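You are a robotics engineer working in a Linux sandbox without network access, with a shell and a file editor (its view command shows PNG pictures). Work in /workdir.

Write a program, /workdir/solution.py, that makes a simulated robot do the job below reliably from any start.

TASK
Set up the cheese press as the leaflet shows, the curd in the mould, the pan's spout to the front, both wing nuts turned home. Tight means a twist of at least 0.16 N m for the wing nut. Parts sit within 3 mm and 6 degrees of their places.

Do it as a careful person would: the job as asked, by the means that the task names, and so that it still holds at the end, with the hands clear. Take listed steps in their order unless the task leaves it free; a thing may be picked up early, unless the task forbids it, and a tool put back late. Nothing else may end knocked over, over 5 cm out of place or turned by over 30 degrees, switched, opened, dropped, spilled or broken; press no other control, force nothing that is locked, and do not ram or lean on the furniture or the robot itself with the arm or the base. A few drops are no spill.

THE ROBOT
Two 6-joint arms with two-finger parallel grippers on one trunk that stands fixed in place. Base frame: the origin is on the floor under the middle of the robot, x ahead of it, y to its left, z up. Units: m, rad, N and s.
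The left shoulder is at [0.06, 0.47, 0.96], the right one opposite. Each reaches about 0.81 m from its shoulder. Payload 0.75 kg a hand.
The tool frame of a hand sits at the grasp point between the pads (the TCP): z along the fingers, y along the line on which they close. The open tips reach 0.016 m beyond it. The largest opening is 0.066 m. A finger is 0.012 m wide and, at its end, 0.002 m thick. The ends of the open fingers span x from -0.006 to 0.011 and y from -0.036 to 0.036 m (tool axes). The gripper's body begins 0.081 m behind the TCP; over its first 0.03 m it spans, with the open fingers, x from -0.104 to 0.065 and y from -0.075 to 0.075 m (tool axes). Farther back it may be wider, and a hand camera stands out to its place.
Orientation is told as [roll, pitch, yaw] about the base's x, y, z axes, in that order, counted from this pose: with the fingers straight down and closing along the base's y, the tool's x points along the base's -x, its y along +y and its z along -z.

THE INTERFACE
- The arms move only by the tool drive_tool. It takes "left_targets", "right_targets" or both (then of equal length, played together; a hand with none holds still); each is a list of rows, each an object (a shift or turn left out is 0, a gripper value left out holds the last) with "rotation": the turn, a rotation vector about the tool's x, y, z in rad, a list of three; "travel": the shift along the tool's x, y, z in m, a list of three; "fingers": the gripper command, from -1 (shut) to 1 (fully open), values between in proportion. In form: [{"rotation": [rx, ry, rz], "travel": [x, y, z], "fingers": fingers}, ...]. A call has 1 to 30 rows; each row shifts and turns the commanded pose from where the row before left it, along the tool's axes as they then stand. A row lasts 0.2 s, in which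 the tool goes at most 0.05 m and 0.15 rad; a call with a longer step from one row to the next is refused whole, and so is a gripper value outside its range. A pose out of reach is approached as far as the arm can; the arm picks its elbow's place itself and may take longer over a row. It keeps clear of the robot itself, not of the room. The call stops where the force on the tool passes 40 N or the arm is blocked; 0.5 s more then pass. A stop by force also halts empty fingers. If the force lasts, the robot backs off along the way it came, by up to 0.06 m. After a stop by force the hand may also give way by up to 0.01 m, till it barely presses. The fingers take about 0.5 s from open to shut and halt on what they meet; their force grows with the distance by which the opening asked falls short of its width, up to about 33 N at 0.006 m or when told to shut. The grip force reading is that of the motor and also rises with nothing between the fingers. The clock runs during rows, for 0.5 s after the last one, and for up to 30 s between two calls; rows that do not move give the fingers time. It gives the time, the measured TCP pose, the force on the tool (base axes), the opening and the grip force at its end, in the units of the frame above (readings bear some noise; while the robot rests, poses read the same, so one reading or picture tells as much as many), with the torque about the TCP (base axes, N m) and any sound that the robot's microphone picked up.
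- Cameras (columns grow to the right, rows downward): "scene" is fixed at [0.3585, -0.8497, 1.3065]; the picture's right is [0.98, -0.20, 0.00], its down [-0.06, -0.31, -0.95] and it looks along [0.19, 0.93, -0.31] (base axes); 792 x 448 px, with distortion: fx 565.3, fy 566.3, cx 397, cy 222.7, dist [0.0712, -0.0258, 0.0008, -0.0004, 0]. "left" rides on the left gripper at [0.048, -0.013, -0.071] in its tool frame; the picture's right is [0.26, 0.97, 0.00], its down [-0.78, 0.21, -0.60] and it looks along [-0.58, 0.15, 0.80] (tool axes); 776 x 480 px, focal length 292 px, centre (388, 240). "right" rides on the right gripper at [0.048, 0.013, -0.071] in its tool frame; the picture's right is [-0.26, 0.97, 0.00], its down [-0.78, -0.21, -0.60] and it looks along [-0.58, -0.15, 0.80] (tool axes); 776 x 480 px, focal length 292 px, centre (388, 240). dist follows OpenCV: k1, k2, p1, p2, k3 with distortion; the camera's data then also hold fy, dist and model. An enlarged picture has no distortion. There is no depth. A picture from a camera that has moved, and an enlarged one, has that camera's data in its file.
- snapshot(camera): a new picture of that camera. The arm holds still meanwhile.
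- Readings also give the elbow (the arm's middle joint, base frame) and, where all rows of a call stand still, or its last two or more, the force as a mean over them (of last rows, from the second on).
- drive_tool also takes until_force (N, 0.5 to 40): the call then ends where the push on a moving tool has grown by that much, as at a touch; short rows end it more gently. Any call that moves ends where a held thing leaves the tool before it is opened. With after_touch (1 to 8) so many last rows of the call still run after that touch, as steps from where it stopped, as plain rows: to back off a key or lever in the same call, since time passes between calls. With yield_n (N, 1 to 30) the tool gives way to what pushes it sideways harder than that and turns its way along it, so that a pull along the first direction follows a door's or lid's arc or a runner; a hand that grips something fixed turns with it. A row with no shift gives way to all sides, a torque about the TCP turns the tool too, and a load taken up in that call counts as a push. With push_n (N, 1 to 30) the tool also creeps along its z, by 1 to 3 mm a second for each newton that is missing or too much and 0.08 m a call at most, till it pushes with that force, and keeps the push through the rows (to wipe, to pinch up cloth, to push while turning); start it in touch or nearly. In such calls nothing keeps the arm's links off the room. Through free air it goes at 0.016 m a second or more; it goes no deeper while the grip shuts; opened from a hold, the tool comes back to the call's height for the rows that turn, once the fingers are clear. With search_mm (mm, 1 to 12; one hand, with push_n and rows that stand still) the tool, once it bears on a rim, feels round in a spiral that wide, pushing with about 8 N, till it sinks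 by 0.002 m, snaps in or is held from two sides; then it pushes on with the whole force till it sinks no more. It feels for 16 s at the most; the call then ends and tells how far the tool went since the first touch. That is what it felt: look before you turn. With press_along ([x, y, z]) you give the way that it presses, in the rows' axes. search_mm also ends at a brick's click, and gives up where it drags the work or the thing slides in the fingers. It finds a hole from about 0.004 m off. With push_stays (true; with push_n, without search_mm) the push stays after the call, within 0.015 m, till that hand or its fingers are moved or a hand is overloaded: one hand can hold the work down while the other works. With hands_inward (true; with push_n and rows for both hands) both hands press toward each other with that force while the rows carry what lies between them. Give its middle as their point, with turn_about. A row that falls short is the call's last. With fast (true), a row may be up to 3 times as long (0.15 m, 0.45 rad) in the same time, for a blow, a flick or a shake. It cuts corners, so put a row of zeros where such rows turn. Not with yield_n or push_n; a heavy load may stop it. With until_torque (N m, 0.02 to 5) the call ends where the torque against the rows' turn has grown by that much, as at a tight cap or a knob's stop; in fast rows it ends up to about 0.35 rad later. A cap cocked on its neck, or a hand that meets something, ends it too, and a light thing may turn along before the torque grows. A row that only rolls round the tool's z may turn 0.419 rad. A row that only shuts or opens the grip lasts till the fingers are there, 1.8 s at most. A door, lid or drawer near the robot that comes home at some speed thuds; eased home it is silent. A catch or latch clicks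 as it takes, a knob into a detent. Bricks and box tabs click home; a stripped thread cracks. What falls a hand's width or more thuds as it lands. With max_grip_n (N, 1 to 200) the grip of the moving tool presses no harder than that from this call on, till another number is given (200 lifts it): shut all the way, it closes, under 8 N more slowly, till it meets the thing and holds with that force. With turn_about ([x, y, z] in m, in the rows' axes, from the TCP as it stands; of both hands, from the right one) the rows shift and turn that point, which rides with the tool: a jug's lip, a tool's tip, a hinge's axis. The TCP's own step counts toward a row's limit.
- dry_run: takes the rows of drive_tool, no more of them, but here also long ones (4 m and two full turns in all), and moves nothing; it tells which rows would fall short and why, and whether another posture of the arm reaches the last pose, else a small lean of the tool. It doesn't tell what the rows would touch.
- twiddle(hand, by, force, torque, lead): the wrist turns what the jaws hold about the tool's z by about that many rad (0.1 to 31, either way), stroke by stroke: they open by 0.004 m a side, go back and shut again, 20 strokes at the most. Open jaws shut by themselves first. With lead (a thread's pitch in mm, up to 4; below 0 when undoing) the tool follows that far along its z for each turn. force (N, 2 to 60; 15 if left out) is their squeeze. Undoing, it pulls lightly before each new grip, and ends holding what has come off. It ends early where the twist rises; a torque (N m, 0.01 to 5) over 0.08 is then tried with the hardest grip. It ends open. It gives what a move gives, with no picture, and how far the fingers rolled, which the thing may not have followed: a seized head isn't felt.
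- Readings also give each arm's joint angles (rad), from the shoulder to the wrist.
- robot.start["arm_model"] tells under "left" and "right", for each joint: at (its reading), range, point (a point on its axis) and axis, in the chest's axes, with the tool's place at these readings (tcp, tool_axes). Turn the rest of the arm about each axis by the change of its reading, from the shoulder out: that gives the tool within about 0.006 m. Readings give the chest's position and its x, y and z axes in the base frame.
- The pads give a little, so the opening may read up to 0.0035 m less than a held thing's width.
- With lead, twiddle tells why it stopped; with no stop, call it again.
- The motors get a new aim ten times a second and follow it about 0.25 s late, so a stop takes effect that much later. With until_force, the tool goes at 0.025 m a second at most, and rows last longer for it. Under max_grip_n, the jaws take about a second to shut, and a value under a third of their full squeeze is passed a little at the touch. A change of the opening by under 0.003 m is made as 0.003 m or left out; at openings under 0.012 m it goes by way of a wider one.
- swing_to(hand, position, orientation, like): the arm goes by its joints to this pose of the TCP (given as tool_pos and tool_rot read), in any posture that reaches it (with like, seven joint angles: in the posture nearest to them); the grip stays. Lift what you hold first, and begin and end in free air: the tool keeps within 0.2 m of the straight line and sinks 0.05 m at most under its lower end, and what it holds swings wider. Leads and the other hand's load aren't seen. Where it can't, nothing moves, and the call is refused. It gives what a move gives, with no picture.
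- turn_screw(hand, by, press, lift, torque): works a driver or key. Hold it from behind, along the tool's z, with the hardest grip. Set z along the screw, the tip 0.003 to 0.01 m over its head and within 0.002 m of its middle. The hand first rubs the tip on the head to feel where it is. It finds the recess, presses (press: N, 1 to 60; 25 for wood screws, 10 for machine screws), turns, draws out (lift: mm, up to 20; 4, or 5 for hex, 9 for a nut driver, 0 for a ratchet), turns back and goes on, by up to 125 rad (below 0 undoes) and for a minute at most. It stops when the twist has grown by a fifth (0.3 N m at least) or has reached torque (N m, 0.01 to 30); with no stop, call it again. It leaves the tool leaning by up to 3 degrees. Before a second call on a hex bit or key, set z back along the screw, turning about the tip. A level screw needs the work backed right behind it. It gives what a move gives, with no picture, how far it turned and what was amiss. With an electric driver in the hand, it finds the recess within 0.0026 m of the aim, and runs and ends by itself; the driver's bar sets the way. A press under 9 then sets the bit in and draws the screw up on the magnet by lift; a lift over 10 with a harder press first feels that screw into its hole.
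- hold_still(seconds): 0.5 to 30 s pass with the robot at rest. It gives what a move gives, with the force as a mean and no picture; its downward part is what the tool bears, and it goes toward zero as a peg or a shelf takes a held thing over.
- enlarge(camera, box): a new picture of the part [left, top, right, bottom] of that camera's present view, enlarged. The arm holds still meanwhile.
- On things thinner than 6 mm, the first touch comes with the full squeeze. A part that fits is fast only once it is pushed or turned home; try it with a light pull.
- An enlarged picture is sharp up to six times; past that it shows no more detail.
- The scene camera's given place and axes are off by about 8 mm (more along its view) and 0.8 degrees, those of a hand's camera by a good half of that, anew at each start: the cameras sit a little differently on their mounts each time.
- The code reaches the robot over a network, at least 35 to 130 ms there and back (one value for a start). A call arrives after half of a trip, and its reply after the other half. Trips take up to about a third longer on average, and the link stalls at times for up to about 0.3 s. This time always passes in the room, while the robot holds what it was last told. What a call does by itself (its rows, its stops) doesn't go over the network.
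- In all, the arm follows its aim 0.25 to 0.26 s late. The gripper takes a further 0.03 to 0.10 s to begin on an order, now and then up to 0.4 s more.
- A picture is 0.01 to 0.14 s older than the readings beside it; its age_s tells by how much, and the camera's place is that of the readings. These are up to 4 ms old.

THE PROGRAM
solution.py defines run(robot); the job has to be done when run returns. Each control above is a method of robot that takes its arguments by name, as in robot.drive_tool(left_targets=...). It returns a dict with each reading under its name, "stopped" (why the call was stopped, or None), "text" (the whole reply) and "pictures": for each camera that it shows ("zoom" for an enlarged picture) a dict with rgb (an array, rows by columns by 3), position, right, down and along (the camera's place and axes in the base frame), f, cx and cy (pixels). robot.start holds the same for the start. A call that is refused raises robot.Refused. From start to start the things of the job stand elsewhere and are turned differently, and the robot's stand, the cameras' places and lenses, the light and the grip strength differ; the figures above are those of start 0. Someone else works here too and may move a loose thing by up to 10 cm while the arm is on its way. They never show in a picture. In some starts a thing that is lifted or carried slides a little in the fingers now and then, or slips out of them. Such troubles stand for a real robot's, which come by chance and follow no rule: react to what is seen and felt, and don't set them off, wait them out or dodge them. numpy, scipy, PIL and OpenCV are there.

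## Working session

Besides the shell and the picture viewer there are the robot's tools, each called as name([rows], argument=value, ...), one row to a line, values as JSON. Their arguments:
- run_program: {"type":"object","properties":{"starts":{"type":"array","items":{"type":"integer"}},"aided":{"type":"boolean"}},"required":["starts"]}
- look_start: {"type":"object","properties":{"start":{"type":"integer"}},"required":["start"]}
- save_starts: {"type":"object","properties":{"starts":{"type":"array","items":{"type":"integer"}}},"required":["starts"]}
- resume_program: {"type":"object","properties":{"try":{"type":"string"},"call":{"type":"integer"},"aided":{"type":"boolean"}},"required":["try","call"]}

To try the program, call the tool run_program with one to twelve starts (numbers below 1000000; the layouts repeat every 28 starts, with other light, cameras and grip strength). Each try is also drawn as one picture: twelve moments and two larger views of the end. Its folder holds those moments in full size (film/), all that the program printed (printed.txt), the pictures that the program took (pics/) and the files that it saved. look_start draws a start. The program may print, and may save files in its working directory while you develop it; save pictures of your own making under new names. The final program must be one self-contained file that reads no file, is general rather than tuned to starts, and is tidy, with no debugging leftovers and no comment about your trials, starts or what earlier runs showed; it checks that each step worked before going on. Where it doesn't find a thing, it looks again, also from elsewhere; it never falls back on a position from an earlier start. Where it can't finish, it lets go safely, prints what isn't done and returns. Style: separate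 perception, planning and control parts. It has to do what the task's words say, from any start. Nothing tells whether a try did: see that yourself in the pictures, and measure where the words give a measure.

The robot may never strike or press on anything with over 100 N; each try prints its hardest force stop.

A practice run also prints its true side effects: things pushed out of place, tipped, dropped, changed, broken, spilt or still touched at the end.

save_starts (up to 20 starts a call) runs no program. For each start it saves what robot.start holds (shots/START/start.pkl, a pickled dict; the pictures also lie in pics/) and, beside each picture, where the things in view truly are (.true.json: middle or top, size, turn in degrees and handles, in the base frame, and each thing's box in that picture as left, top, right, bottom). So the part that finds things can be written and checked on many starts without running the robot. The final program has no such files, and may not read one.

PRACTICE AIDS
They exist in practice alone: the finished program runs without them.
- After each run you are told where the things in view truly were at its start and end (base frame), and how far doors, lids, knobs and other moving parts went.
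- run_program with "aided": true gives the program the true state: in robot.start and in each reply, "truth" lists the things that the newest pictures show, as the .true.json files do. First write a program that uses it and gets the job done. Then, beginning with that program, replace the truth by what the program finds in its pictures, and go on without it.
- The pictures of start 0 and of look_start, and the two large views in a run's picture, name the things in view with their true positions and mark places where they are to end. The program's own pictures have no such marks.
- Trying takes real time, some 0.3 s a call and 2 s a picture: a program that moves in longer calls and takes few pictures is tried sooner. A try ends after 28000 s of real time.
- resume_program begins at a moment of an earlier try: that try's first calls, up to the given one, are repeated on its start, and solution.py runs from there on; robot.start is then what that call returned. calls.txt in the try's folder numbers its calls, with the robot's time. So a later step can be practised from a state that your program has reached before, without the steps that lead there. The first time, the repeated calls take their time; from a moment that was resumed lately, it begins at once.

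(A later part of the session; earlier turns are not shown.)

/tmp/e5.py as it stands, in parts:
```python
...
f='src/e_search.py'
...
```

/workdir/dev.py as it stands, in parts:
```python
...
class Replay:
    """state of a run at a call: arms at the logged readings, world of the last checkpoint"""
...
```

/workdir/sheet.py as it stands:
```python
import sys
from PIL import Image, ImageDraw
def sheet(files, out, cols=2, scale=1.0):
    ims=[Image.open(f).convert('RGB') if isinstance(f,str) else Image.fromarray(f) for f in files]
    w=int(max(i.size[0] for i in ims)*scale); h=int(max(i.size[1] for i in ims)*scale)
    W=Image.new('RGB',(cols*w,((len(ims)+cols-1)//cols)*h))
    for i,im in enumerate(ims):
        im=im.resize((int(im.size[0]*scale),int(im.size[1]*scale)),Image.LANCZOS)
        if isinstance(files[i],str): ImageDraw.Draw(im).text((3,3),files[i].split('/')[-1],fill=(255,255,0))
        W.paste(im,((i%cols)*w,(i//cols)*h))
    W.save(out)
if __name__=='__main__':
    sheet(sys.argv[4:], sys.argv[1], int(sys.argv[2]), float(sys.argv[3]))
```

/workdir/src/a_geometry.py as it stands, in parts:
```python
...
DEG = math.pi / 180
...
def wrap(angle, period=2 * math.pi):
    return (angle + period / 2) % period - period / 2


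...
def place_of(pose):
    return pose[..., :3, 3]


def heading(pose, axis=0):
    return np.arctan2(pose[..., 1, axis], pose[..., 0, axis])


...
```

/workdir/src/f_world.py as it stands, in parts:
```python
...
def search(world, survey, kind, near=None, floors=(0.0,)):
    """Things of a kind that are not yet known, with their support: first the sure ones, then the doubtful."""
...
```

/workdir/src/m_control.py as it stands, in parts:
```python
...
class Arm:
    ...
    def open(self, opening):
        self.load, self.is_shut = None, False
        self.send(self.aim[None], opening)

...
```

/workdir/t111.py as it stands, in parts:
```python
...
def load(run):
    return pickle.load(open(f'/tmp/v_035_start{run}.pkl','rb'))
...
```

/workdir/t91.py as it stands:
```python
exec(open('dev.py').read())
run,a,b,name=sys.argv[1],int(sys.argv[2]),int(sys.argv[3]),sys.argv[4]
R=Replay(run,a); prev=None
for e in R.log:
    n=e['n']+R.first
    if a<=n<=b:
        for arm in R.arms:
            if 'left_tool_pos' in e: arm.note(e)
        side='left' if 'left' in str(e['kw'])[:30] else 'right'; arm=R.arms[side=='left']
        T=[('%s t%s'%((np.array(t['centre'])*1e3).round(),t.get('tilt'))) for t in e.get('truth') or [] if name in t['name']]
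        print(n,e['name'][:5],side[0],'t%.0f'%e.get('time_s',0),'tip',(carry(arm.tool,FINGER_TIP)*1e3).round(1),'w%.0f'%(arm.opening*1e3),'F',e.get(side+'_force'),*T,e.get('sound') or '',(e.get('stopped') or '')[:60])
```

```bash
cd /workdir && python3 sheet.py /tmp/s.png 3 0.7 runs/037_start53/fit298.jpg runs/037_start53/fit299.jpg runs/037_start53/fit300.jpg runs/037_start53/fit301.jpg runs/037_start53/fit303.jpg runs/037_start53/fit304.jpg; grep -n "^PAN\|^WASHER\|^SPRING\|^NUT" -A5 src/b_models.py | head -50; python3 - <<'E'
import pickle
for s in (53,):
    L=pickle.load(open(f'/workdir/runs/037_start{s}/log.pkl','rb'))
    for e in L:
        if 123<=e['n']<=134 and 'left_width' in e: print(e['n'],e['name'],e['left_width'],e['left_finger_force'],len(e['kw'].get('left_targets',[])),{k:v for k,v in e['kw'].items() if k!='left_targets' and k!='like'} if e['name']=='drive_tool' else '')
E
```

```text
80:PAN = Kind("pan", "pale", Shape(
81-    Lathe([(0, 0), (60, 0), (60, 18), (57.4, 18), (56.4, 17), (56.4, 3.5), (0, 3.5)]),
82-    box((-9, -7), (-88, -59), (1.5, 14.4)), box((7, 9), (-88, -59), (1.5, 14.4)), box((-7, 7), (-88, -59), (1.5, 4))),
83-    2 * math.pi)
84-GRID = Kind("grid", "green", Shape(
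85-    Lathe([(0, 0), (55.6, 0), (55.6, 5), (45.1, 5), (45.1, 11), (42.8, 11), (40.8, 8.8), (40.8, 5), (0, 5)]),
--
97:SPRING = Kind("spring", "coil", Shape(Lathe([(6.3, 0.4), (8.7, 0.4), (8.7, 39.6), (6.3, 39.6)])), reversible=True,
98-              rests=(UPRIGHT, ON_ITS_SIDE))
99:WASHER = Kind("washer", "dark", Shape(Lathe([(5.3, 0), (14, 0), (14, 5), (5.3, 5), (4.55, 4.2), (4.55, 0.8)])), reversible=True)
100:NUT = Kind("nut", "brass", Shape(Lathe([(4.3, 0), (10, 0), (10, 14), (4.3, 14), (3.7, 13.4), (3.7, 0.6)]),
101-                                 *[Hull([(side * x, y, z) for x, z in WING for y in (-2, 2)]) for side in (-1, 1)]),
102-           math.pi, rests=(UPRIGHT, ON_ITS_SIDE))
103-BOARD = Kind("board", "board", Shape(slab(270, 320, 0, 10, 15)), math.pi)
104-
105-
123 drive_tool 0.0182 0.0 2 {}
124 drive_tool 0.0016 32.9 1 {'max_grip_n': 200}
125 drive_tool 0.0016 32.9 5 {}
127 swing_to 0.0016 33.6 0 
128 drive_tool 0.0016 32.9 27 {'fast': True}
130 drive_tool 0.0016 33.3 14 {}
132 drive_tool 0.0016 33.1 2 {}
134 drive_tool 0.0 22.9 24 {'fast': True}
```

View /tmp/s.png

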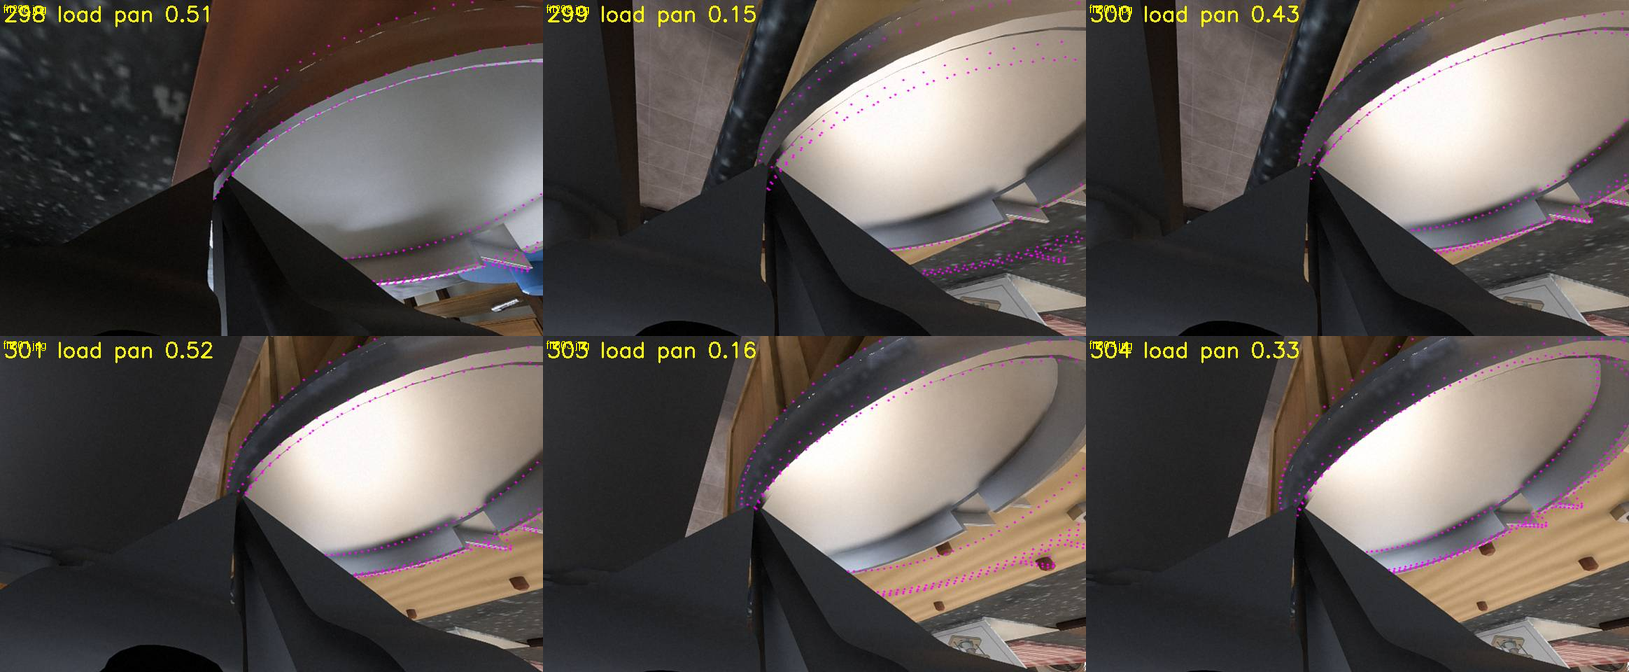

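```bash
cd /workdir && sed -n '/^#43[0-9] /,/^#47[7-9] /p' runs/037_start29/log.txt | grep -v -E ' settle |checkpoint' | cut -c1-190 | head -90
```

```text
#430 t726 r1565    fit453 thing spring v2 sup 0.55 d [-0.44 -0.82 -1.17] [-0. -0. -0.]
#432 t728 r1568    fit454 thing spring v1 sup 0.54 d [-0.01  0.09  0.06] [0. 0. 0.]
#435 t732 r1573    shut -> 16.9 F [2.4, 4.2, 0.3]
#436 t734 r1576   plan_transfer -> [<right lean 39 az 60 at [ 354.  -37. 1086.] c0.1 FINAL>] 0s
#436 t734 r1576   run right spring off [  43.3 -145.2 -133.5]
#440 t739 r1591    fit455 s press v2 sup 0.48 d [ 0.68 -1.82 -0.23] [0.  0.  1.2]
#444 t746 r1603    fit456 s press v3 sup 0.47 d [-0.1  -0.11 -0.02] [0.  0.  0.7]
#444 t746 r1603    fit457 rod_end press v1 sup 0.46 d [-2.91  2.2   0.  ] [-0. -0. -0.]
#447 t749 r1609    fit458 s press v3 sup 0.50 d [ 2.84 -2.16 -0.04] [0.  0.  1.2]
#447 t749 r1609    fit459 rod_end press v1 sup 0.11 d [ 0.27 -0.23 -0.  ] [-0.  0. -0.]
#451 t752 r1616    fit460 s press v3 sup 0.50 d [ 0.08 -0.07 -0.06] [0.  0.  0.3]
#451 t752 r1616    fit461 rod_end press v1 sup 0.14 d [ 1.28 -0.9  -0.  ] [-0. -0. -0.]
#451 t752 r1616    HOVER [-0.2  0.1] TRUE (5 -5) z242 t0 y68
#454 t772 r1666    FEEL 18s [-1.3  6.7 -0.2]
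#459 t778 r1680    fit462 s press v2 sup 0.53 d [ 0.27  0.02 -0.24] [ 0.   0.  -0.1]
#465 t785 r1692    fit463 s press v3 sup 0.53 d [-0.01  0.02 -0.06] [0. 0. 0.]
#465 t785 r1692    fit464 rod_end press v1 sup 0.14 d [ 1.22 -0.83 -0.  ] [-0.  0. -0.]
#465 t785 r1692    HOVER [ 0.5 -0.1] TRUE (5 -5) z242 t4 y70
#468 t806 r1742    FEEL 18s [  4.8 -10.1 -68.9]
#469 t809 r1747    set_aside  spring[ 364.  -53. 1099.] t1
#469 t809 r1749     plan_transfer -> [<right lean 39 az 36 at [570. -80. 914.] c0.0 FINAL>] 1s
#469 t809 r1749     put_down  <right lean 39 az 36 at [570. -80. 914.] c0.0 FINAL>
#476 t821 r1768      fit465 thing spring v1 sup 0.57 d [-0.27  0.27 -0.16] [-0.  0. -0.]
#476 t821 r1768    !! run Trouble the spring does not go in
#476 t821 r1768   !! fit Trouble the spring does not go in
#476 t821 r1768  fit  step8:spring
#476 t821 r1769   plan_transfer -> [<right lean 39 az 36 at [569. -80. 914.] c0.0> <right lean 40 az 48 at [ 359.  -43. 1085.] c0.2 FINAL>] 0s
#476 t821 r1769   take  spring[569. -80. 934.] t0 <right lean 39 az 36 at [569. -80. 914.] c0.0>
#480 t824 r1775    fit466 thing spring v2 sup 0.63 d [-1.79 -0.92 -0.86] [ 0.  0. -0.]
#482 t826 r1778    fit467 thing spring v1 sup 0.56 d [-0.19  0.32 -0.24] [-0. -0. -0.]
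#484 t829 r1781    shut -> 16.7 F [-5.4, -4.6, 0.4]
#485 t830 r1784   plan_transfer -> [<right lean 40 az 48 at [ 359.  -43. 1085.] c0.1 FINAL>] 0s
#485 t830 r1784   run right spring off [ 208.3  -38.3 -143.5]
#489 t838 r1798    fit468 s press v2 sup 0.50 d [0.26 0.49 0.22] [ 0.   0.  -0.1]
#494 t842 r1807    fit469 s press v3 sup 0.50 d [ 0.01 -0.05 -0.04] [0.  0.  0.1]
#494 t842 r1807    fit470 rod_end press v1 sup 0.08 d [-1.29  1.55 -0.  ] [-0. -0.  0.]
#494 t842 r1807    HOVER [-0.3 -0. ] TRUE (6 -3) z242 t0 y56
#497 t863 r1858    FEEL 18s [-0.9  4.9 -1.2]
#502 t869 r1873    fit471 s press v2 sup 0.52 d [-0.08 -0.05 -0.1 ] [ 0. -0. -0.]
#506 t874 r1882    fit472 s press v3 sup 0.52 d [ 0.04 -0.01 -0.04] [0. 0. 0.]
#506 t874 r1882    fit473 rod_end press v1 sup 0.09 d [-1.32  1.59 -0.  ] [-0. -0. -0.]
#506 t874 r1882    HOVER [-0.4  0.1] TRUE (6 -3) z243 t5 y67
#509 t894 r1939    FEEL 18s [-0.7  6.2 -0.5]
#510 t896 r1942    set_aside  spring[ 358.  -36. 1167.] t3
#510 t896 r1943     plan_transfer -> [<right lean 40 az 39 at [583. -88. 914.] c0.0 FINAL>] 1s
#510 t896 r1943     put_down  <right lean 40 az 39 at [583. -88. 914.] c0.0 FINAL>
#517 t907 r1962      fit474 thing spring v1 sup 0.62 d [-0.15 -0.09 -0.8 ] [0. 0. 0.]
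#517 t907 r1962    !! run Trouble the spring does not go in
#517 t907 r1962   !! fit Trouble the spring does not go in
#517 t907 r1962  fit  step8:spring
#517 t907 r1962   plan_transfer -> [<right lean 40 az 39 at [583. -88. 914.] c0.0> <right lean 40 az 48 at [ 359.  -42. 1085.] c0.2 FINAL>] 0s
#517 t907 r1962   take  spring[583. -88. 934.] t0 <right lean 40 az 39 at [583. -88. 914.] c0.0>
#521 t910 r1968    fit475 thing spring v2 sup 0.62 d [-0.37 -0.05 -1.82] [-0.  0. -0.]
#523 t912 r1972    fit476 thing spring v1 sup 0.61 d [ 0.01 -0.02  0.15] [-0.  0.  0.]
#526 t916 r1976    shut -> 16.0 F [6.5, 4.2, -1.0]
#527 t917 r1979   plan_transfer -> [<right lean 40 az 48 at [ 359.  -42. 1085.] c0.1 FINAL>] 0s
#527 t917 r1979   run right spring off [ 224.5  -46.2 -144.2]
#531 t923 r1993    fit477 s press v2 sup 0.53 d [0.01 0.05 0.07] [ 0.  0. -0.]
#537 t929 r2005    fit478 s press v3 sup 0.52 d [-0.05  0.02 -0.04] [0. 0. 0.]
#537 t929 r2005    fit479 rod_end press v1 sup 0.07 d [-1.36  1.64 -0.  ] [-0.  0. -0.]
#537 t929 r2005    HOVER [-0.7 -0.3] TRUE (5 -5) z243 t0 y68
#540 t947 r2045    FEEL 16s [ -0.8  -6.8 -16.2]
#546 t956 r2071    fit480 s press v2 sup 0.51 d [-0.13 -0.02  0.27] [ 0.   0.  -0.1]
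#550 t960 r2081    fit481 s press v3 sup 0.51 d [ 0.   -0.03 -0.01] [0. 0. 0.]
#550 t960 r2081    fit482 rod_end press v1 sup 0.09 d [-1.18  1.42 -0.  ] [-0. -0. -0.]
#550 t960 r2081    HOVER [-0.1  0.1] TRUE (5 -4) z243 t4 y69
#553 t980 r2137    FEEL 18s [-0.1  7.8 -0.8]
#554 t982 r2141    set_aside  spring[ 359.  -34. 1167.] t3
#554 t982 r2142     plan_transfer -> [<right lean 40 az 39 at [574. -74. 914.] c0.0 FINAL>] 1s
#554 t982 r2142     put_down  <right lean 40 az 39 at [574. -74. 914.] c0.0 FINAL>
#561 t994 r2160      fit483 thing spring v1 sup 0.57 d [ 0.8  -1.38 -0.09] [-0. -0. -0.]
#561 t994 r2160    !! run Trouble the spring does not go in
#561 t994 r2160   !! fit Trouble the spring does not go in
#561 t994 r2160  fit  step8:spring
#561 t994 r2160   plan_transfer -> [<right lean 39 az 39 at [575. -76. 914.] c0.0> <right lean 40 az 48 at [ 359.  -42. 1086.] c0.2 FINAL>] 0s
#561 t994 r2160   take  spring[575. -76. 934.] t0 <right lean 39 az 39 at [575. -76. 914.] c0.0>
#565 t997 r2166    fit484 thing spring v2 sup 0.60 d [-2.13 -1.34 -1.49] [-0.  0. -0.]
#567 t999 r2169    fit485 thing spring v1 sup 0.60 d [-0.11  0.17  0.02] [-0.  0.  0.]
#570 t1002 r2175    shut -> 16.0 F [11.0, 7.8, 0.7]
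#571 t1004 r2178   plan_transfer -> [<right lean 40 az 48 at [ 359.  -42. 1086.] c0.1 FINAL>] 0s
#571 t1004 r2178   run right spring off [ 213.3  -36.2 -144. ]
#575 t1011 r2190    fit486 s press v2 sup 0.53 d [ 0.13  0.17 -0.02] [0. 0. 0.]
#579 t1015 r2199    fit487 s press v3 sup 0.51 d [ 0.02 -0.01 -0.12] [0. 0. 0.]
#579 t1015 r2199    fit488 rod_end press v1 sup 0.08 d [-1.24  1.48  0.  ] [ 0.  0. -0.]
#579 t1015 r2199    HOVER [-0.   0.7] TRUE (6 -3) z244 t0 y69
#582 t1035 r2250    FEEL 18s [-0.8  6.6 -0.6]
#587 t1041 r2264    fit489 s press v2 sup 0.52 d [ 0.18  0.1  -0.12] [ 0.  0. -0.]
#593 t1048 r2276    fit490 s press v3 sup 0.51 d [ 0.07 -0.   -0.14] [0. 0. 0.]
#593 t1048 r2276    fit491 rod_end press v1 sup 0.09 d [-1.22  1.45 -0.  ] [ 0.  0. -0.]
#593 t1048 r2276    HOVER [0.8 0.2] TRUE (6 -3) z242 t5 y69
```

```bash
cd /workdir && sed -n '/^#46[0-9] /,/^#51[0-9] /p' runs/037_start36/log.txt | grep -v -E ' settle |checkpoint' | cut -c1-190 | head -40; python3 t91.py 037_start36 480 494 "spring washer"
```

```text
#461 t769 r1617    fit467 thing washer v1 sup 0.95 d [ 0.43 -0.2  -0.  ] [ 0. -0. -0.]
#463 t772 r1620    shut -> 24.8 F [-3.3, -4.1, 0.9]
#465 t774 r1624    fit468 load washer v1 sup 0.95 d [-1.29  0.2   0.27] [ 1.  -0.4 -0.9]
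#465 t774 r1628   plan_transfer -> [<right lean 39 az 28 at [349. -65. 925.] c0.0> <left lean 30 az -31 at [349. -65. 925.] c1.4> <left lean 30 az -42 at [ 368.  238. 1127.] c0.0 FINAL>] 4s
#465 t774 r1628   put_down  <right lean 39 az 28 at [349. -65. 925.] c0.0>
#467 t780 r1638    fit469 load washer v1 sup 0.85 d [ 0.01  0.   -0.02] [-0. -0.  0.]
#467 t780 r1639    fit470 load washer v1 sup 0.85 d [ 0.01  0.   -0.02] [-0. -0.  0.]
#472 t786 r1651    fit471 thing washer v1 sup 0.88 d [ 0.6  -0.07  0.02] [ 0.1 -0.1  0. ]
#472 t786 r1651   plan_transfer -> [<left lean 30 az -31 at [349. -65. 926.] c0.8> <left lean 30 az -42 at [ 368.  238. 1127.] c0.0 FINAL>] 0s
#472 t786 r1651   take  washer[349. -65. 928.] t0 <left lean 30 az -31 at [349. -65. 926.] c0.8>
#478 t800 r1666    fit472 thing washer v1 sup 0.89 d [-0.13  0.84 -1.21] [-0.  0.  0.]
#480 t802 r1669    fit473 thing washer v1 sup 0.91 d [-0.27 -0.05 -0.1 ] [-0. -0. -0.]
#483 t807 r1676    shut -> 27.2 F [3.5, -9.4, -0.8]
#484 t808 r1678    shut -> 26.4 F [4.7, -13.0, 0.3]
#486 t810 r1684    fit474 load washer v1 sup 0.92 d [-2.12  0.26 -0.08] [ 0.  -0.3 -0. ]
#486 t810 r1684   plan_transfer -> [<left lean 29 az -42 at [ 368.  238. 1127.] c0.0 FINAL>] 0s
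#486 t810 r1684   run left washer off [ -18.2 -304.  -171.6]
#489 t816 r1695    fit475 load washer v1 sup 0.80 d [-4.71  0.15  3.17] [ 0.2  0.3 -0.1]
#489 t816 r1695    fit476 load washer v1 sup 0.80 d [-4.87  0.19  3.45] [ 0.2  0.1 -0.1]
#490 t818 r1698    !! run Stopped the left arm was stopped: stopped in row 4 (left hand): the held thing left the tool; the commanded pose is now the measured one
#490 t818 r1698   !! fit Stopped the left arm was stopped: stopped in row 4 (left hand): the held thing left the tool; the commanded pose is now the measured one
#491 t819 r1700  find_again  washer[ 390.  273. 1170.] t20
#499 t832 r1721   fit477 > washer v1 sup 0.14 d [3.22 2.26 0.33] [-0.2  0.   0. ]
#499 t832 r1721   fit478 > washer v1 sup 0.12 d [-4.14 -0.75  0.19] [-0. -0.  0.]
#499 t832 r1721   fit479 > washer v1 sup 0.33 d [-2.45  2.39 -5.37] [5.3 0.7 0. ]
#499 t832 r1721   fit480 > washer v1 sup 0.33 d [-3.39 -0.61  1.3 ] [ 0.4  0.1 -0. ]
#499 t832 r1722   fit481 > washer v3 sup 0.11 d [ 0.76 -1.69 -0.03] [-7.7 -6.7  0. ]
#499 t832 r1722   fit482 > washer v1 sup 0.28 d [-1.81 -0.97 -2.09] [-0.7  8.9  0. ]
#499 t832 r1722   fit483 > washer v1 sup 0.26 d [ 1.15 -3.03 -0.62] [-22.5   9.3  -0. ]
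#499 t832 r1722   fit484 > washer v1 sup 0.11 d [-2.63  2.24  0.04] [-0. -0.  0.]
#499 t832 r1722   fit485 > washer v3 sup 0.12 d [ 1.16 -5.92 -0.55] [ 0.2 -0.1  0. ]
#499 t832 r1722   fit486 > washer v1 sup 0.16 d [-0.1  -2.11 -0.17] [ 0.1 -0.2  0. ]
#499 t832 r1722   fit487 > washer v1 sup 0.12 d [4.19 0.11 0.19] [ 0.1 -0.1 -0. ]
#499 t832 r1722   fit488 > washer v3 sup 0.06 d [0.12 2.08 0.18] [ 3.8 -2.8  0. ]
#499 t832 r1723   fit489 > washer v1 sup 0.22 d [0.29 0.2  2.15] [  7.6 -11.8  -0. ]
#499 t832 r1723   fit490 > washer v1 sup 0.23 d [-1.2   2.38 -4.19] [0.9 7.9 0. ]
#499 t832 r1723   fit491 > washer v1 sup 0.17 d [-3.87 -0.47 -0.1 ] [-0.  -0.2 -0. ]
#499 t832 r1723   fit492 > washer v2 sup 0.15 d [-5.29 -2.32  0.  ] [-0.  0.  0.]
#499 t832 r1723   fit493 > washer v3 sup 0.11 d [ 0.14 -4.43 -0.55] [ 0.   0.1 -0. ]
#499 t832 r1723   fit494 > washer v3 sup 0.12 d [-0.01 -2.94 -1.31] [ 0.1 -0.   0. ]
480 enlar l t0 tip [343.9 -61.3 941.8] w42 F None [346. -61. 927.] t0 [ 444. -274.  935.] t0  
481 drive l t803 tip [351.6 -66.6 928.6] w42 F [-3.8, 9.4, 0.0] [346. -61. 927.] t0 [ 444. -274.  935.] t0  
482 drive l t804 tip [351.3 -66.1 927.6] w42 F [5.6, -14.8, -0.7] [346. -61. 927.] t0 [ 444. -274.  935.] t0  
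483 drive l t807 tip [351.  -64.9 928.1] w27 F [3.5, -9.4, -0.8] [347. -61. 928.] t0 [ 444. -274.  935.] t0  
484 drive l t808 tip [351.2 -65.5 928.2] w26 F [4.7, -13.0, 0.3] [347. -61. 928.] t0 [ 444. -274.  935.] t0  
485 drive l t810 tip [350.1 -66.2 957.8] w26 F [0.8, -3.3, -4.8] [347. -61. 958.] t0 [ 444. -274.  935.] t0  
486 enlar l t0 tip [350.1 -66.2 957.8] w26 F None [347. -61. 958.] t0 [ 444. -274.  935.] t0  
487 swing l t811 tip [350.3 -65.8 958.4] w26 F [-0.1, -0.8, 0.1] [347. -61. 958.] t0 [ 444. -274.  935.] t0  
488 drive l t816 tip [ 339.8  198.9 1172.1] w25 F [7.4, -7.5, 6.5] [ 337.  201. 1170.] t20 [ 444. -274.  935.] t0  
489 enlar l t0 tip [ 339.8  198.9 1172.1] w25 F None [ 337.  201. 1170.] t20 [ 444. -274.  935.] t0  
490 drive l t818 tip [ 386.8  275.4 1171.9] w0 F [-2.9, 0.8, -3.0] [407. 232. 945.] t180 [ 444. -274.  935.] t0  stopped in row 4 (left hand): the held thing left the tool; 
491 drive l t819 tip [ 386.8  275.4 1171.9] w42 F [-2.8, 1.8, -4.1] [407. 232. 945.] t180 [ 444. -274.  935.] t0  
492 swing l t820 tip [ 386.7  275.6 1172. ] w42 F [-3.9, 1.5, -5.7] [407. 232. 945.] t180 [ 444. -274.  935.] t0  
493 drive l t823 tip [ 297.7  281.3 1069.6] w42 F [2.2, -4.5, 3.4] [407. 232. 945.] t180 [ 444. -274.  935.] t0  
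494 drive l t824 tip [ 297.3  280.9 1069.2] w66 F [3.2, -4.6, 3.1] [407. 232. 945.] t180 [ 444. -274.  935.] t0  
```

```bash
cd /workdir && python3 sheet.py /tmp/s.png 3 0.7 runs/037_start29/fit455.jpg runs/037_start29/fit456.jpg runs/037_start29/fit457.jpg runs/037_start29/fit458.jpg runs/037_start29/fit459.jpg runs/037_start29/fit462.jpg; cat src/h_press.py | sed -n 60,238p; grep -E 's press|rod_end' runs/037_start29/log.txt | sed -n '/^#3[0-9][0-9]/p;/^#4[0-3][0-9]/p' | cut -c1-120 | tail -22
```

```text
STROKE_LEANS = np.array([-75, -60, -45, -30, 15, 30, 45, 55, 65, 75, 85]) * DEG
STROKE_OPENING, NUT_HUB, NUT_SPAN = 62 * MM, 18 * MM, 46 * MM
HUB_HEIGHT, WING_HEIGHT, NUT_TRAVEL, PITCH = 10.5 * MM, 18.5 * MM, 9.5 * MM, 1.25 * MM


def stroke_tools(point, bearing, lean):
    """Tool poses with the finger tips at a point of a nut's axis."""
    return shift(point) @ leaning(bearing, lean + 0 * bearing) @ shift(4 * MM * Z - FINGER_TIP)


@dataclass
class Strokes:
    """The arm that turns a nut and its lean; the bearing round which its strokes begin and that at which they end."""
    arm: "Arm"
    lean: float
    middle: float
    last: float

    def grip(self, pose):
        """The point, the bearing and the width at which the nut is gripped next."""
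        first = self.middle + wrap(heading(pose) - self.middle, math.pi / 2)
        if abs(wrap(first - heading(pose), math.pi)) < 45 * DEG:
            return place_of(pose) + HUB_HEIGHT * Z, first, NUT_HUB
        return place_of(pose) + WING_HEIGHT * Z, first, NUT_SPAN


def stroke_strains(arm, seats, room=None, span=11):
    """The strain of strokes over a span of bearings, for each lean and each bearing at which they may end."""
    def postures_at(height):
        points = place_of(seats)[..., None, None, :] + height * Z
        return arm.posture(stroke_tools(points, BEARINGS, STROKE_LEANS[:, None]))

    postures = postures_at(WING_HEIGHT)
    costs = strain(postures)
    if room and np.isfinite(costs).any():
        lowest = postures_at(HUB_HEIGHT - NUT_TRAVEL)[np.isfinite(costs)]
        costs[np.isfinite(costs)] += ramp(room.crowding(arm, lowest, hand_probe(STROKE_OPENING)), 0.4, 0.9)
    window = (np.arange(len(BEARINGS))[:, None] + np.arange(span + 1)) % len(BEARINGS)
    jumps = abs(np.roll(postures, -1, -2) - postures).max(-1)[..., window[:, :-1]].max(-1)
    return np.where(jumps < 0.8, (costs[..., window].max(-1) + costs[..., window].mean(-1)) / 2, np.inf)


def plan_strokes(room, arms, seat, wings=None):
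    """Long strokes that run a nut down, or, given the heading of its wings, short ones that begin at their tips."""
    span, middle = (11, 60 * DEG) if wings is None else (3, 25 * DEG)
    costs = np.array([stroke_strains(arm, seat, room, span) for arm in arms])
    if wings is not None:
        costs[..., abs(wrap(wings + math.pi / 2 - BEARINGS - middle, math.pi)) > 5.1 * DEG] = np.inf
    if np.isinf(costs).all():
        raise NoWay("no arm can turn the nut")
    arm, lean, bearing = np.unravel_index(costs.argmin(), costs.shape)
    return Strokes(arms[arm], STROKE_LEANS[lean], BEARINGS[bearing] + middle, BEARINGS[bearing])


def step_costs(world, arms, step, thing, poses):
    """How hard a step is with the base at each of some poses."""
    model = World(0.0)
    model.things = [Thing(BASE, HOME)] + [Thing(done.kind, done.seat) for done in STEPS[:STEPS.index(step)]]
    room, kind = Room(model, []), step.kind
    goal = max(step.goals(step.seat), key=lambda goal: place_of(goal.pose)[2])
    grips = [grip for grip in grips_for(kind) if grip.tool[2, 2] < -0.45]
    variants = (circle_of(kind) @ np.array([grip.tool for grip in grips])[:, None]).reshape(-1, 4, 4)
    family = np.arange(len(variants)) // len(circle_of(kind))
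    chosen = np.random.default_rng(0).permutation(len(variants))[:150 if kind is not GRID else None]
    probe = hand_probe(grips[0].opening)
    chosen = chosen[[(room.distance(carry(goal.pose @ variant, probe.points)) > probe.margins(probe.points)).all()
                     for variant in variants[chosen]]]
    costs = []
    for arm in arms:
        taking = np.array([visit_strain(arm, Spot(thing.pose), thing.pose @ symmetries(kind) @ grip.tool, world.height).min()
                           for grip in grips])
        taking = np.minimum(taking, LEG_COST * (2 if kind is BAR else 1)) + [grip.cost for grip in grips]
        tools = poses[:, None] @ goal.pose @ variants[chosen]
        costs.append((visit_strain(arm, goal, tools, world.height) + taking[family[chosen]]).min(1))
    return np.min(costs, 0)


def circle_of(kind):
    return turn(Z, circle(12)) if kind is NUT or not kind.period else symmetries(kind)[:round(2 * math.pi / kind.period)]


def base_gap(world, poses, things):
    """How far the plinth stays from the counter's edge, the backdrop and some things."""
    rim = carry(poses, PLINTH_RIM)
    flat = rim.reshape(-1, 3)
    things = [thing for thing in things if norm(thing.centre - place_of(world.base.pose)) < thing.kind.shape.radius + 0.3]
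    gaps = [flat[:, 0] - world.front + 0.022, world.room_behind(flat)] + [thing.distance(flat) for thing in things]
    return np.min(gaps, 0).reshape(rim.shape[:-1]).min(-1)


def misplacement(poses, goal):
    """How far poses of the base are from a goal; turns count much, as they are best made while there is room."""
    ends = np.outer([-0.16, 0.16], X)
    return np.sqrt(np.square(carry(poses, ends) - carry(goal, ends)).sum(-1).mean(-1))


def plan_workplace(world, arms):
    """The pose of the base between the boards at which the steps are easiest, counting the way there."""
    base = world.base
    dx, dy, yaw = combinations(np.arange(-12, 2) * 0.02, np.arange(-5, 6) * 0.02, np.arange(-6, 7) * 15 * DEG)
    poses = shift(place_of(base.pose) + np.stack([dx, dy, 0 * dx], 1)) @ turn(Z, heading(base.pose) + yaw)
    stay = (dx == 0) & (dy == 0) & (yaw == 0)
    poses = poses[stay | (base_gap(world, poses, world.all(BOARD)) > 0.022)]
    way = misplacement(poses, base.pose)
    costs = 2 * (way > 0.005) + 25 * way
    for step in STEPS[-2:]:
        costs += 3 * np.min([stroke_strains(arm, poses @ step.seat).min((1, 2)) for arm in arms], 0).clip(0, 20)
    best = np.argsort(costs)[:300]
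    poses, costs = poses[best], costs[best]
    for step in STEPS:
        costs += step_costs(world, arms, step, world.all(step.kind)[-(step.x > 0)], poses).clip(0, 60)
    return poses[costs.argmin()]


def swept_by_base(start, goal):
    """Room that the plinth may need on its way."""
    return [(PLINTH_ROOM, start @ nudge(share * difference(start, goal))) for share in np.linspace(0, 1, 6)]


DRAG_INERTIA = 0.12 ** 2 + ROD_X ** 2
DRAG_LAG, ROD_OPENING = 6 * MM, 36 * MM


@functools.cache
def rod_grips(rod):
    """Tool poses at the foot of a rod that the hand gets to without touching the base."""
    tools = np.array([grip.tool for z in (55, 70) for grip in pinches(0, 0, z, 7.6, 6, leans=LEANS[abs(LEANS) < 1.4])])
    tools = (shift(rod * X) @ turn(Z, circle(24))[:, None] @ tools).reshape(-1, 4, 4)
    probe, ways = hand_probe(ROD_OPENING), visit_tools(Spot(HOME, 0), tools, 2)[:, :3]
    model = World(0.0)
    model.things = [Thing(BASE, HOME)]
    room = Room(model, [])
    return tools[[(0.7 * room.distance(carry(way, probe.points)) > probe.margins(probe.points)).all() for way in ways]]


def dragged(pose, rod, travels):
    """The poses through which the base slides when it is pulled by a rod."""
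    poses = [np.tile(pose, (len(travels), 1, 1))]
    for _ in range(8):
        point, step = carry(poses[-1], rod * X), travels / 8
        spin = np.cross(point - place_of(poses[-1]), step)[:, 2] / DRAG_INERTIA
        poses.append(shift(point + step) @ turn(Z, spin) @ shift(-point) @ poses[-1])
    return np.stack(poses, 1)


@dataclass
class Pull:
    """An arm's grip on a rod, given in the frame of the base, and the way that it pulls."""
    arm: "Arm"
    rod: float
    grip: np.ndarray
    travel: np.ndarray


def plan_pull(world, arms, goal):
    """The pull that brings the base nearest to a goal; None if none helps."""
    base, spot, probe = world.base, Spot(world.base.pose, 0), hand_probe(ROD_OPENING)
    others, before = [thing for thing in world.things if thing is not base], Room(world, arms)
    bearing, length = combinations(circle(36), [0.012, 0.02, 0.03, 0.045, 0.06, 0.08, 0.1])
    travels, options = turn(Z, bearing)[:, :3, 0] * length[:, None], []
    for rod in (-ROD_X, ROD_X):
        poses = dragged(base.pose, rod, travels)
        gaps = base_gap(world, poses, others)
        safe = (gaps >= np.minimum(gaps[:, :1], 0.006 + 0.1 * length[:, None]) - MM).all(1)
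        options += [(left, rod, travel, end) for left, travel, end in
                    zip(misplacement(poses[safe, -1], goal), travels[safe], poses[safe, -1])]
    for left, rod, travel, end in sorted(options, key=lambda option: option[0])[:60]:
        if left > misplacement(base.pose, goal) - 0.003:
            break
        tools = shift([0 * travel, travel])[:, None] @ base.pose @ rod_grips(rod)
        costs = np.array([visit_strain(arm, spot, tools, world.height).max(0) for arm in arms]) + 30 * rod_grips(rod)[:, 2, 3]
        after = Room(world.with_pose(base, end), arms)
        for rank in np.argsort(costs, None)[:min(15, np.isfinite(costs).sum())]:
            side, index = np.unravel_index(rank, costs.shape)
            first, last = postures = arms[side].posture(visit_tools(spot, tools[:, index], 2)[:, :3])
            if (np.isfinite(strain_along(postures[:, 2])) and before.crowding(arms[side], first, probe).max() < 0.8
                    and after.crowding(arms[side], last, probe).max() < 0.8):
                return Pull(arms[side], rod, rod_grips(rod)[index], travel)
    return None
#306 t469 r1021    fit383 s press v2 sup 0.55 d [-0.35 -0.31  0.17] [ 0.  -0.   2.2]
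#321 t485 r1052    fit389 s press v1 sup 0.47 d [ 0.86 -0.17 -0.13] [ 0.  -0.   0.1]
#337 t517 r1106    fit401 s press v2 sup 0.54 d [0.17 0.22 0.08] [-0.  -0.  -0.2]
#341 t522 r1119    fit404 s press v3 sup 0.53 d [ 0.08 -0.04  0.03] [-0.  -0.  -0.1]
#411 t700 r1512    fit435 s press v2 sup 0.52 d [ 0.58 -0.53  0.43] [ 0.  -0.  -1.7]
#417 t706 r1526    fit436 s press v3 sup 0.51 d [ 0.05 -0.09 -0.03] [ 0.  -0.  -0.1]
#417 t706 r1526    fit437 rod_end press v1 sup 0.10 d [-0.94 -0.74  0.  ] [ 0. -0. -0.]
#420 t709 r1532    fit438 s press v3 sup 0.51 d [ 0.04  0.01 -0.01] [ 0. -0. -0.]
#420 t709 r1532    fit439 rod_end press v1 sup 0.09 d [-1.27 -0.99  0.  ] [-0.  0.  0.]
```

View /tmp/s.png

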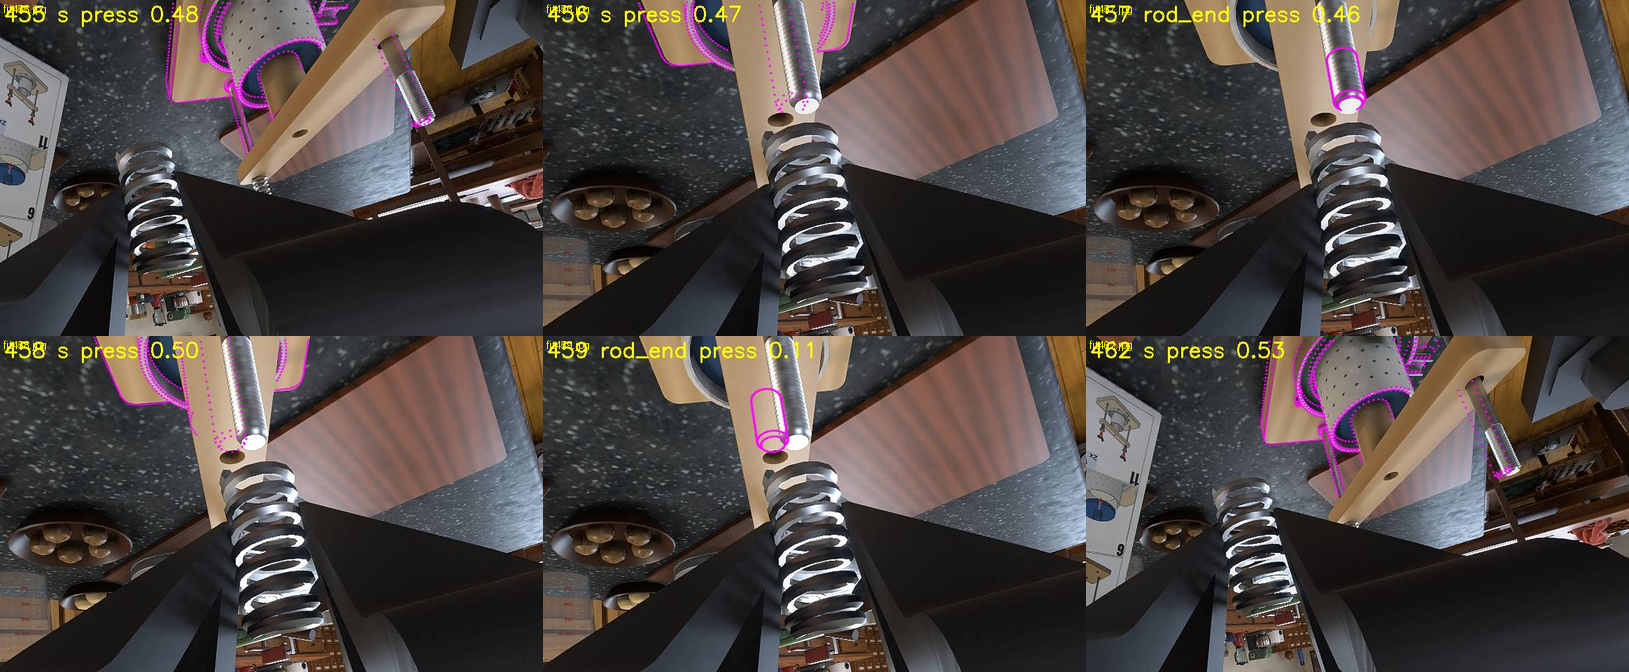

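```bash
cd /workdir && cat > t119.py <<'E'
exec(open('dev.py').read())
run=sys.argv[1]
for n in sorted(int(f.split('_')[-1][:-4]) for f in glob.glob(f'/workdir/runs/{run}/state_*.pkl')):
    R=Replay(run,n); b=R.world.base
    T=[t for e in R.log if e['n']<=n for t in e.get('truth') or [] if t['name']=='press base'][-1]
    print(n,(place_of(b.pose)*1e3).round(1),'%.1f'%(heading(b.pose)/DEG),'|',T['centre'],T['yaw'],T.get('tilt'),T['foot_top_z'], 'dh %.1f'%wrap(heading(b.pose)/DEG-T['yaw'],180))
E
python3 t119.py 037_start29; grep -n "def measure_press" -B1 -A42 src/f_world.py; grep -n "def fit_pose" -A48 src/c_vision.py
```

```text
36 [537.8  92.4 914.3] 1.5 | [0.534, 0.095, 1.032] -178.0 0 [0.915, 1.15] dh -0.5
38 [538.   92.5 913.6] -178.4 | [0.534, 0.095, 1.032] -178.0 0 [0.915, 1.15] dh -0.4
95 [417.7  33.6 914.5] -134.5 | [0.414, 0.034, 1.032] -134.0 0 [0.915, 1.15] dh -0.5
120 [417.8  32.4 914.5] -134.6 | [0.414, 0.034, 1.032] -134.0 0 [0.915, 1.15] dh -0.6
177 [417.3  32.3 914.3] -134.5 | [0.414, 0.034, 1.032] -134.0 0 [0.915, 1.15] dh -0.5
201 [417.2  32.4 914.1] -134.7 | [0.414, 0.034, 1.032] -134.0 0 [0.915, 1.15] dh -0.7
263 [418.7  32.1 914.1] -135.4 | [0.414, 0.034, 1.032] -134.0 0 [0.915, 1.15] dh -1.4
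292 [419.5  31.  914. ] -135.1 | [0.414, 0.034, 1.032] -134.0 0 [0.915, 1.15] dh -1.1
320 [420.1  30.7 914. ] -132.8 | [0.414, 0.034, 1.032] -134.0 0 [0.915, 1.15] dh 1.2
375 [420.4  30.8 914.1] -133.1 | [0.415, 0.033, 1.032] -133.0 0 [0.915, 1.15] dh -0.1
424 [420.9  30.1 914.5] -135.0 | [0.415, 0.033, 1.032] -133.0 0 [0.915, 1.15] dh -2.0
475 [422.   28.4 913.9] -131.7 | [0.415, 0.033, 1.032] -133.0 0 [0.915, 1.15] dh 1.3
516 [422.2  28.7 913.9] -131.7 | [0.415, 0.033, 1.032] -133.0 0 [0.915, 1.15] dh 1.3
560 [422.   28.8 914.2] -131.8 | [0.415, 0.033, 1.032] -133.0 0 [0.915, 1.15] dh 1.2
602 [422.4  29.  913.8] -131.7 | [0.415, 0.033, 1.032] -133.0 0 [0.915, 1.15] dh 1.3
254-
255:def measure_press(world, shots, spread, reach):
256-    """Corrects the pose of the press; false if the pictures do not show it there."""
257-    pose, support = fit_press(world, shots, world.base.pose, spread, reach)
258-    if support > SEEN:
259-        world.move_press(pose)
260-    return support > SEEN
261-
262-
263-def search_press(world, survey):
264-    """Finds the press after it was moved; false if it is not seen."""
265-    last, guesses = world.base.pose, sorted(survey.guesses(BASE), key=lambda guess: -guess[0])
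266-    poses = [pose @ turn(Z, math.pi * (pose[:3, 0] @ last[:3, 0] < 0)) for _, pose in guesses
267-             if norm(place_of(pose) - place_of(last)) < 0.2]
268-    pose, support = max((fit_press(world, best_views(survey.shots, place_of(pose), 4), pose, doubt(6, 1, 0, 8), 14)
269-                         for pose in [last, *poses[:5]]), key=lambda fit: fit[1])
270-    if support > SEEN:
271-        world.move_press(pose)
272-    return support > SEEN
273-
274-
275-def measure_rod_end(world, shot, x):
276-    """Moves the press across a view, so that the end of a rod is where that one picture shows it."""
277-    end = world.base.pose @ shift([x, 0, ROD_TOP])
278-    sight = place_of(end) - shot.eye
279-    pose, support = fit_pose([shot], ROD_END, end, np.array([0, 1.5 * MM, 0, 0, 0, 0]), narrowing(4),
280-                             shift(place_of(end)) @ turn(Z, math.atan2(sight[1], sight[0])))
281-    if support > FAINT:
282-        world.move_press(shift(place_of(pose) - place_of(end)) @ world.base.pose)
283-
284-
285-def measure_nut(world, shot, nut):
286-    """Corrects the pose of a nut on its rod, first by its hub and then by its wings; false if it is not seen."""
287-    hub, others = Shape(NUT.shape.solids[0]), world.hiding([shot], [nut])
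288-    pose, support = fit_pose([shot], *nut.body, doubt(1, 0.7, 0, 4), narrowing(3), others=others)
289-    if support < 0.6:
290-        guess = seek_pose([shot], hub, nut.pose, doubt(2, 1.5, 0, 0), narrowing(6), others=others)[0]
291-        fits = [fit_pose([shot], NUT.shape, best_heading([shot], NUT.shape, start, circle(60) / 2 - 90 * DEG),
292-                         doubt(1.5, 1, 0, 4), narrowing(4), others=others) for start in (nut.pose, guess)]
293-        pose, support = max([(pose, support), *fits], key=lambda fit: fit[1])
294-    if support > SEEN:
295-        nut.pose = pose
296-    return support > SEEN
297-
190:def fit_pose(views, shape, pose, spread, reaches, pivot=None, others=()):
191-    """Moves a body until its edges lie on those in the pictures.
192-
193-    The spread tells how far off the pose may be along and about the axes of the pivot; the reaches how
194-    far edges are looked for, round by round. Returns the pose and the share of edges that were found.
195-    """
196-    pivot = shift(carry(pose, shape.centre)) if pivot is None else pivot
197-    spread, held = np.maximum(spread, 1e-6), invert(pivot) @ pose
198-    total, support = np.zeros(6), 0.0
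199-    coiled = [view for view in views if shape is SPRING.shape and shows_coils(view, pose)]
200-    views = [*[coil_outline(view, pose) for view in coiled], *views]
201-    for number, reach in enumerate(reaches):
202-        moved = pivot @ nudge(total)
203-        trace = trace_body(views, shape, moved @ held, moved, reach, others)
204-        if trace is None:
205-            return pose, 0.0
206-        step = best_jump(trace, spread) if number == 0 else np.zeros(6)
207-        for tolerance in (2.5, 2.0, 1.5, 1.2, 1.0):
208-            offset, trust = matched_edges(trace, step, tolerance)
209-            weighted = trace.gain.T * trust * min(60 / len(trust), 0.4)
210-            step = np.linalg.solve(weighted @ trace.gain + np.diag(spread ** -2), weighted @ offset - total / spread ** 2)
211-        total = difference(pivot, moved @ nudge(step))
212-        support = matched_edges(trace, step, 1.2)[1].sum() / trace.weight.sum()
213-    fitted = pivot @ nudge(total) @ held
214-    if coiled:
215-        support = 0.7 * support + np.mean([coil_rhythm(view, fitted) for view in coiled])
216-    return fitted @ turn(Z, -difference(pose, fitted)[5] * shape.is_round), support
217-
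218-
219-def best_shift(views, pose, others):
220-    """The bar's long edges still fit after it was pushed along its length; this finds where its holes and ends are."""
221-    shifts, scores = np.arange(-55, 56) * 2 * MM, []
222-    for shifted in pose @ shift(np.outer(shifts, X)):
223-        trace = trace_body(views, BAR.shape, shifted, shifted, 8 * MM, others, 2 * MM)
224-        across = trace and (trace.gain[:, 0] * trace.stride) ** 2
225-        scores.append(matched_edges(trace, np.zeros(6), 1.2)[1] @ across / (trace.weight @ across + 10) if trace else 0)
226-    return pose @ shift(shifts[(scores + 0.15 * (shifts == 0)).argmax()] * X)
227-
228-
229-def seek_pose(views, shape, pose, spread, reaches, pivot=None, others=()):
230-    """Like fit_pose; where that finds few edges, it is tried again from guesses round the first."""
231-    best = fit_pose(views, shape, pose, spread, reaches, pivot, others)
232-    if best[1] < 0.5 and reaches[0] > 5 * MM:
233-        pivot = shift(carry(pose, shape.centre)) if pivot is None else pivot
234-        for step in np.random.default_rng(0).choice([-1.5, 0, 1.5], (8, 6)) * spread:
235-            guess = pivot @ nudge(step) @ invert(pivot)
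236-            other = fit_pose(views, shape, guess @ pose, spread, reaches, guess @ pivot, others)
237-            best = other if other[1] > best[1] + 0.04 else best
238-    if shape is BAR.shape:
```

```bash
cd /workdir && cat > t120.py <<'E'
import sys,re,glob
for f in sorted(glob.glob(f'/workdir/runs/{sys.argv[1]}_start*/log.txt')):
    print('==',f.split('/')[-2]); cur=None; out=[]
    for l in open(f):
        m=re.search(r' run (\w+) (\w+) off',l)
        if m:
            if cur: out.append(cur)
            cur=m.group(1)[0]+' '+m.group(2) if m.group(2) in('spring','washer','nut','bar') else None
        elif cur and 'rod_end' in l:
            m=re.search(r'sup (\S+) d \[\s*(\S+)\s+(\S+)',l); cur+=' e%s/%.1f'%(m.group(1)[1:],(float(m.group(2))**2+float(m.group(3))**2)**.5)
        elif cur and 'HOVER' in l:
            m=re.search(r'TRUE (\(.*?\))',l); cur+=' H'+(m.group(1) if m else '?')
        elif cur and 'FEEL' in l: cur+=' FEEL'+re.search(r'FEEL (\d+)',l).group(1)
        elif cur and '!! run' in l: cur+=' !!'
    out.append(cur)
    for o in out:
        if o: print('  ',o[:150])
E
python3 t120.py 037 | grep -v start29 | awk 'length>0' | head -100
```

```text
   r bar H(2 -1) FEEL16
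   r bar FEEL19 FEEL19 FEEL19 FEEL6 FEEL9
   l spring e.10/1.2 e.09/1.6 H(3 -2)
   r spring e.46/3.6 e.11/0.4 e.14/1.6 H(5 -5) FEEL18 e.14/1.5 H(5 -5) FEEL18 !!
   r spring e.08/2.0 H(6 -3) FEEL18 e.09/2.1 H(6 -3) FEEL18 !!
   r spring e.07/2.1 H(5 -5) FEEL16 e.09/1.8 H(5 -4) FEEL18 !!
   r spring e.08/1.9 H(6 -3) FEEL18 e.09/1.9 H(6 -3) FEEL18 !!
== 037_start31
   r bar H(0 1)
   r spring e.35/0.1 H(0 0)
   r spring e.43/0.3 H(1 -0)
   r washer e.50/0.1 e.47/0.1 H(1 1)
   r washer e.46/0.5 H(-0 -1)
   r nut e.49/0.7 e.55/0.7 H(1 -1)
   r nut e.37/0.4 H(1 1)
== 037_start32
   r bar H(0 0)
   r spring e.25/0.1 H(-1 -0)
   r spring e.44/0.0 e.40/0.0 H(-1 0)
   r washer e.44/0.1 H(0 -0)
   r washer e.53/0.1 e.42/0.4 e.45/0.2 H(-1 1)
   r nut e.41/0.0 H(-1 -0)
   r nut e.15/2.2 H(-0 0) FEEL5
== 037_start34
   l bar H(0 0)
   r spring e.30/0.1 e.32/0.0 e.27/0.1 H(0 -1)
   l spring e.30/0.1 H(-0 0)
   r washer e.40/0.3 H(0 -0)
   l washer e.16/0.5 H(-1 1)
   r nut e.33/0.4 e.30/0.3 H(-1 1)
   l nut e.32/0.4 H(-0 0)
== 037_start36
   l bar
   l bar H(-1 0)
   l spring e.33/0.1 H(-0 0)
   r spring e.27/0.5 H(0 1)
   l washer !!
== 037_start38
   l bar H(0 -1)
   l spring e.27/0.1 H(1 -2) e.25/0.3 H(1 -2)
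   r spring e.31/0.3 H(-0 -0)
   l washer e.48/0.1 H(-1 -1)
   r washer e.47/0.1 e.47/0.2 H(-0 -0)
   r nut e.53/0.4 e.50/0.0 H(0 0)
   r nut e.44/0.1 H(-0 1)
== 037_start50
   l bar H(1 0)
   l spring e.34/0.0 H(-0 0)
   r spring e.44/0.2 H(0 -0)
   l washer e.43/0.7 H(-0 1)
   r washer e.36/0.9 e.34/0.9 H(0 1)
   l nut e.37/0.1 H(-0 0)
   r nut e.36/0.3 H(0 1)
== 037_start53
== 037_start54
   l bar H(1 0)
   r spring e.45/0.3 H(1 1)
   r spring e.43/0.0 H(-0 0)
   r washer e.61/0.1 H(2 -0)
   r washer e.24/0.0 e.32/0.0 e.37/0.1 H(-0 1)
   r nut e.49/0.4 H(1 -0)
   r nut e.33/0.5 H(1 0)
== 037_start55
   r bar H(-1 0)
   r spring e.39/0.4 H(0 -1)
   r spring e.43/0.0 H(-1 1)
   r washer e.47/0.5 H(1 0)
   r washer e.46/0.1 e.49/0.2 e.45/0.3 H(-0 -0)
   r nut e.54/0.2 H(1 1)
   r nut e.31/0.1 H(-0 1)
```

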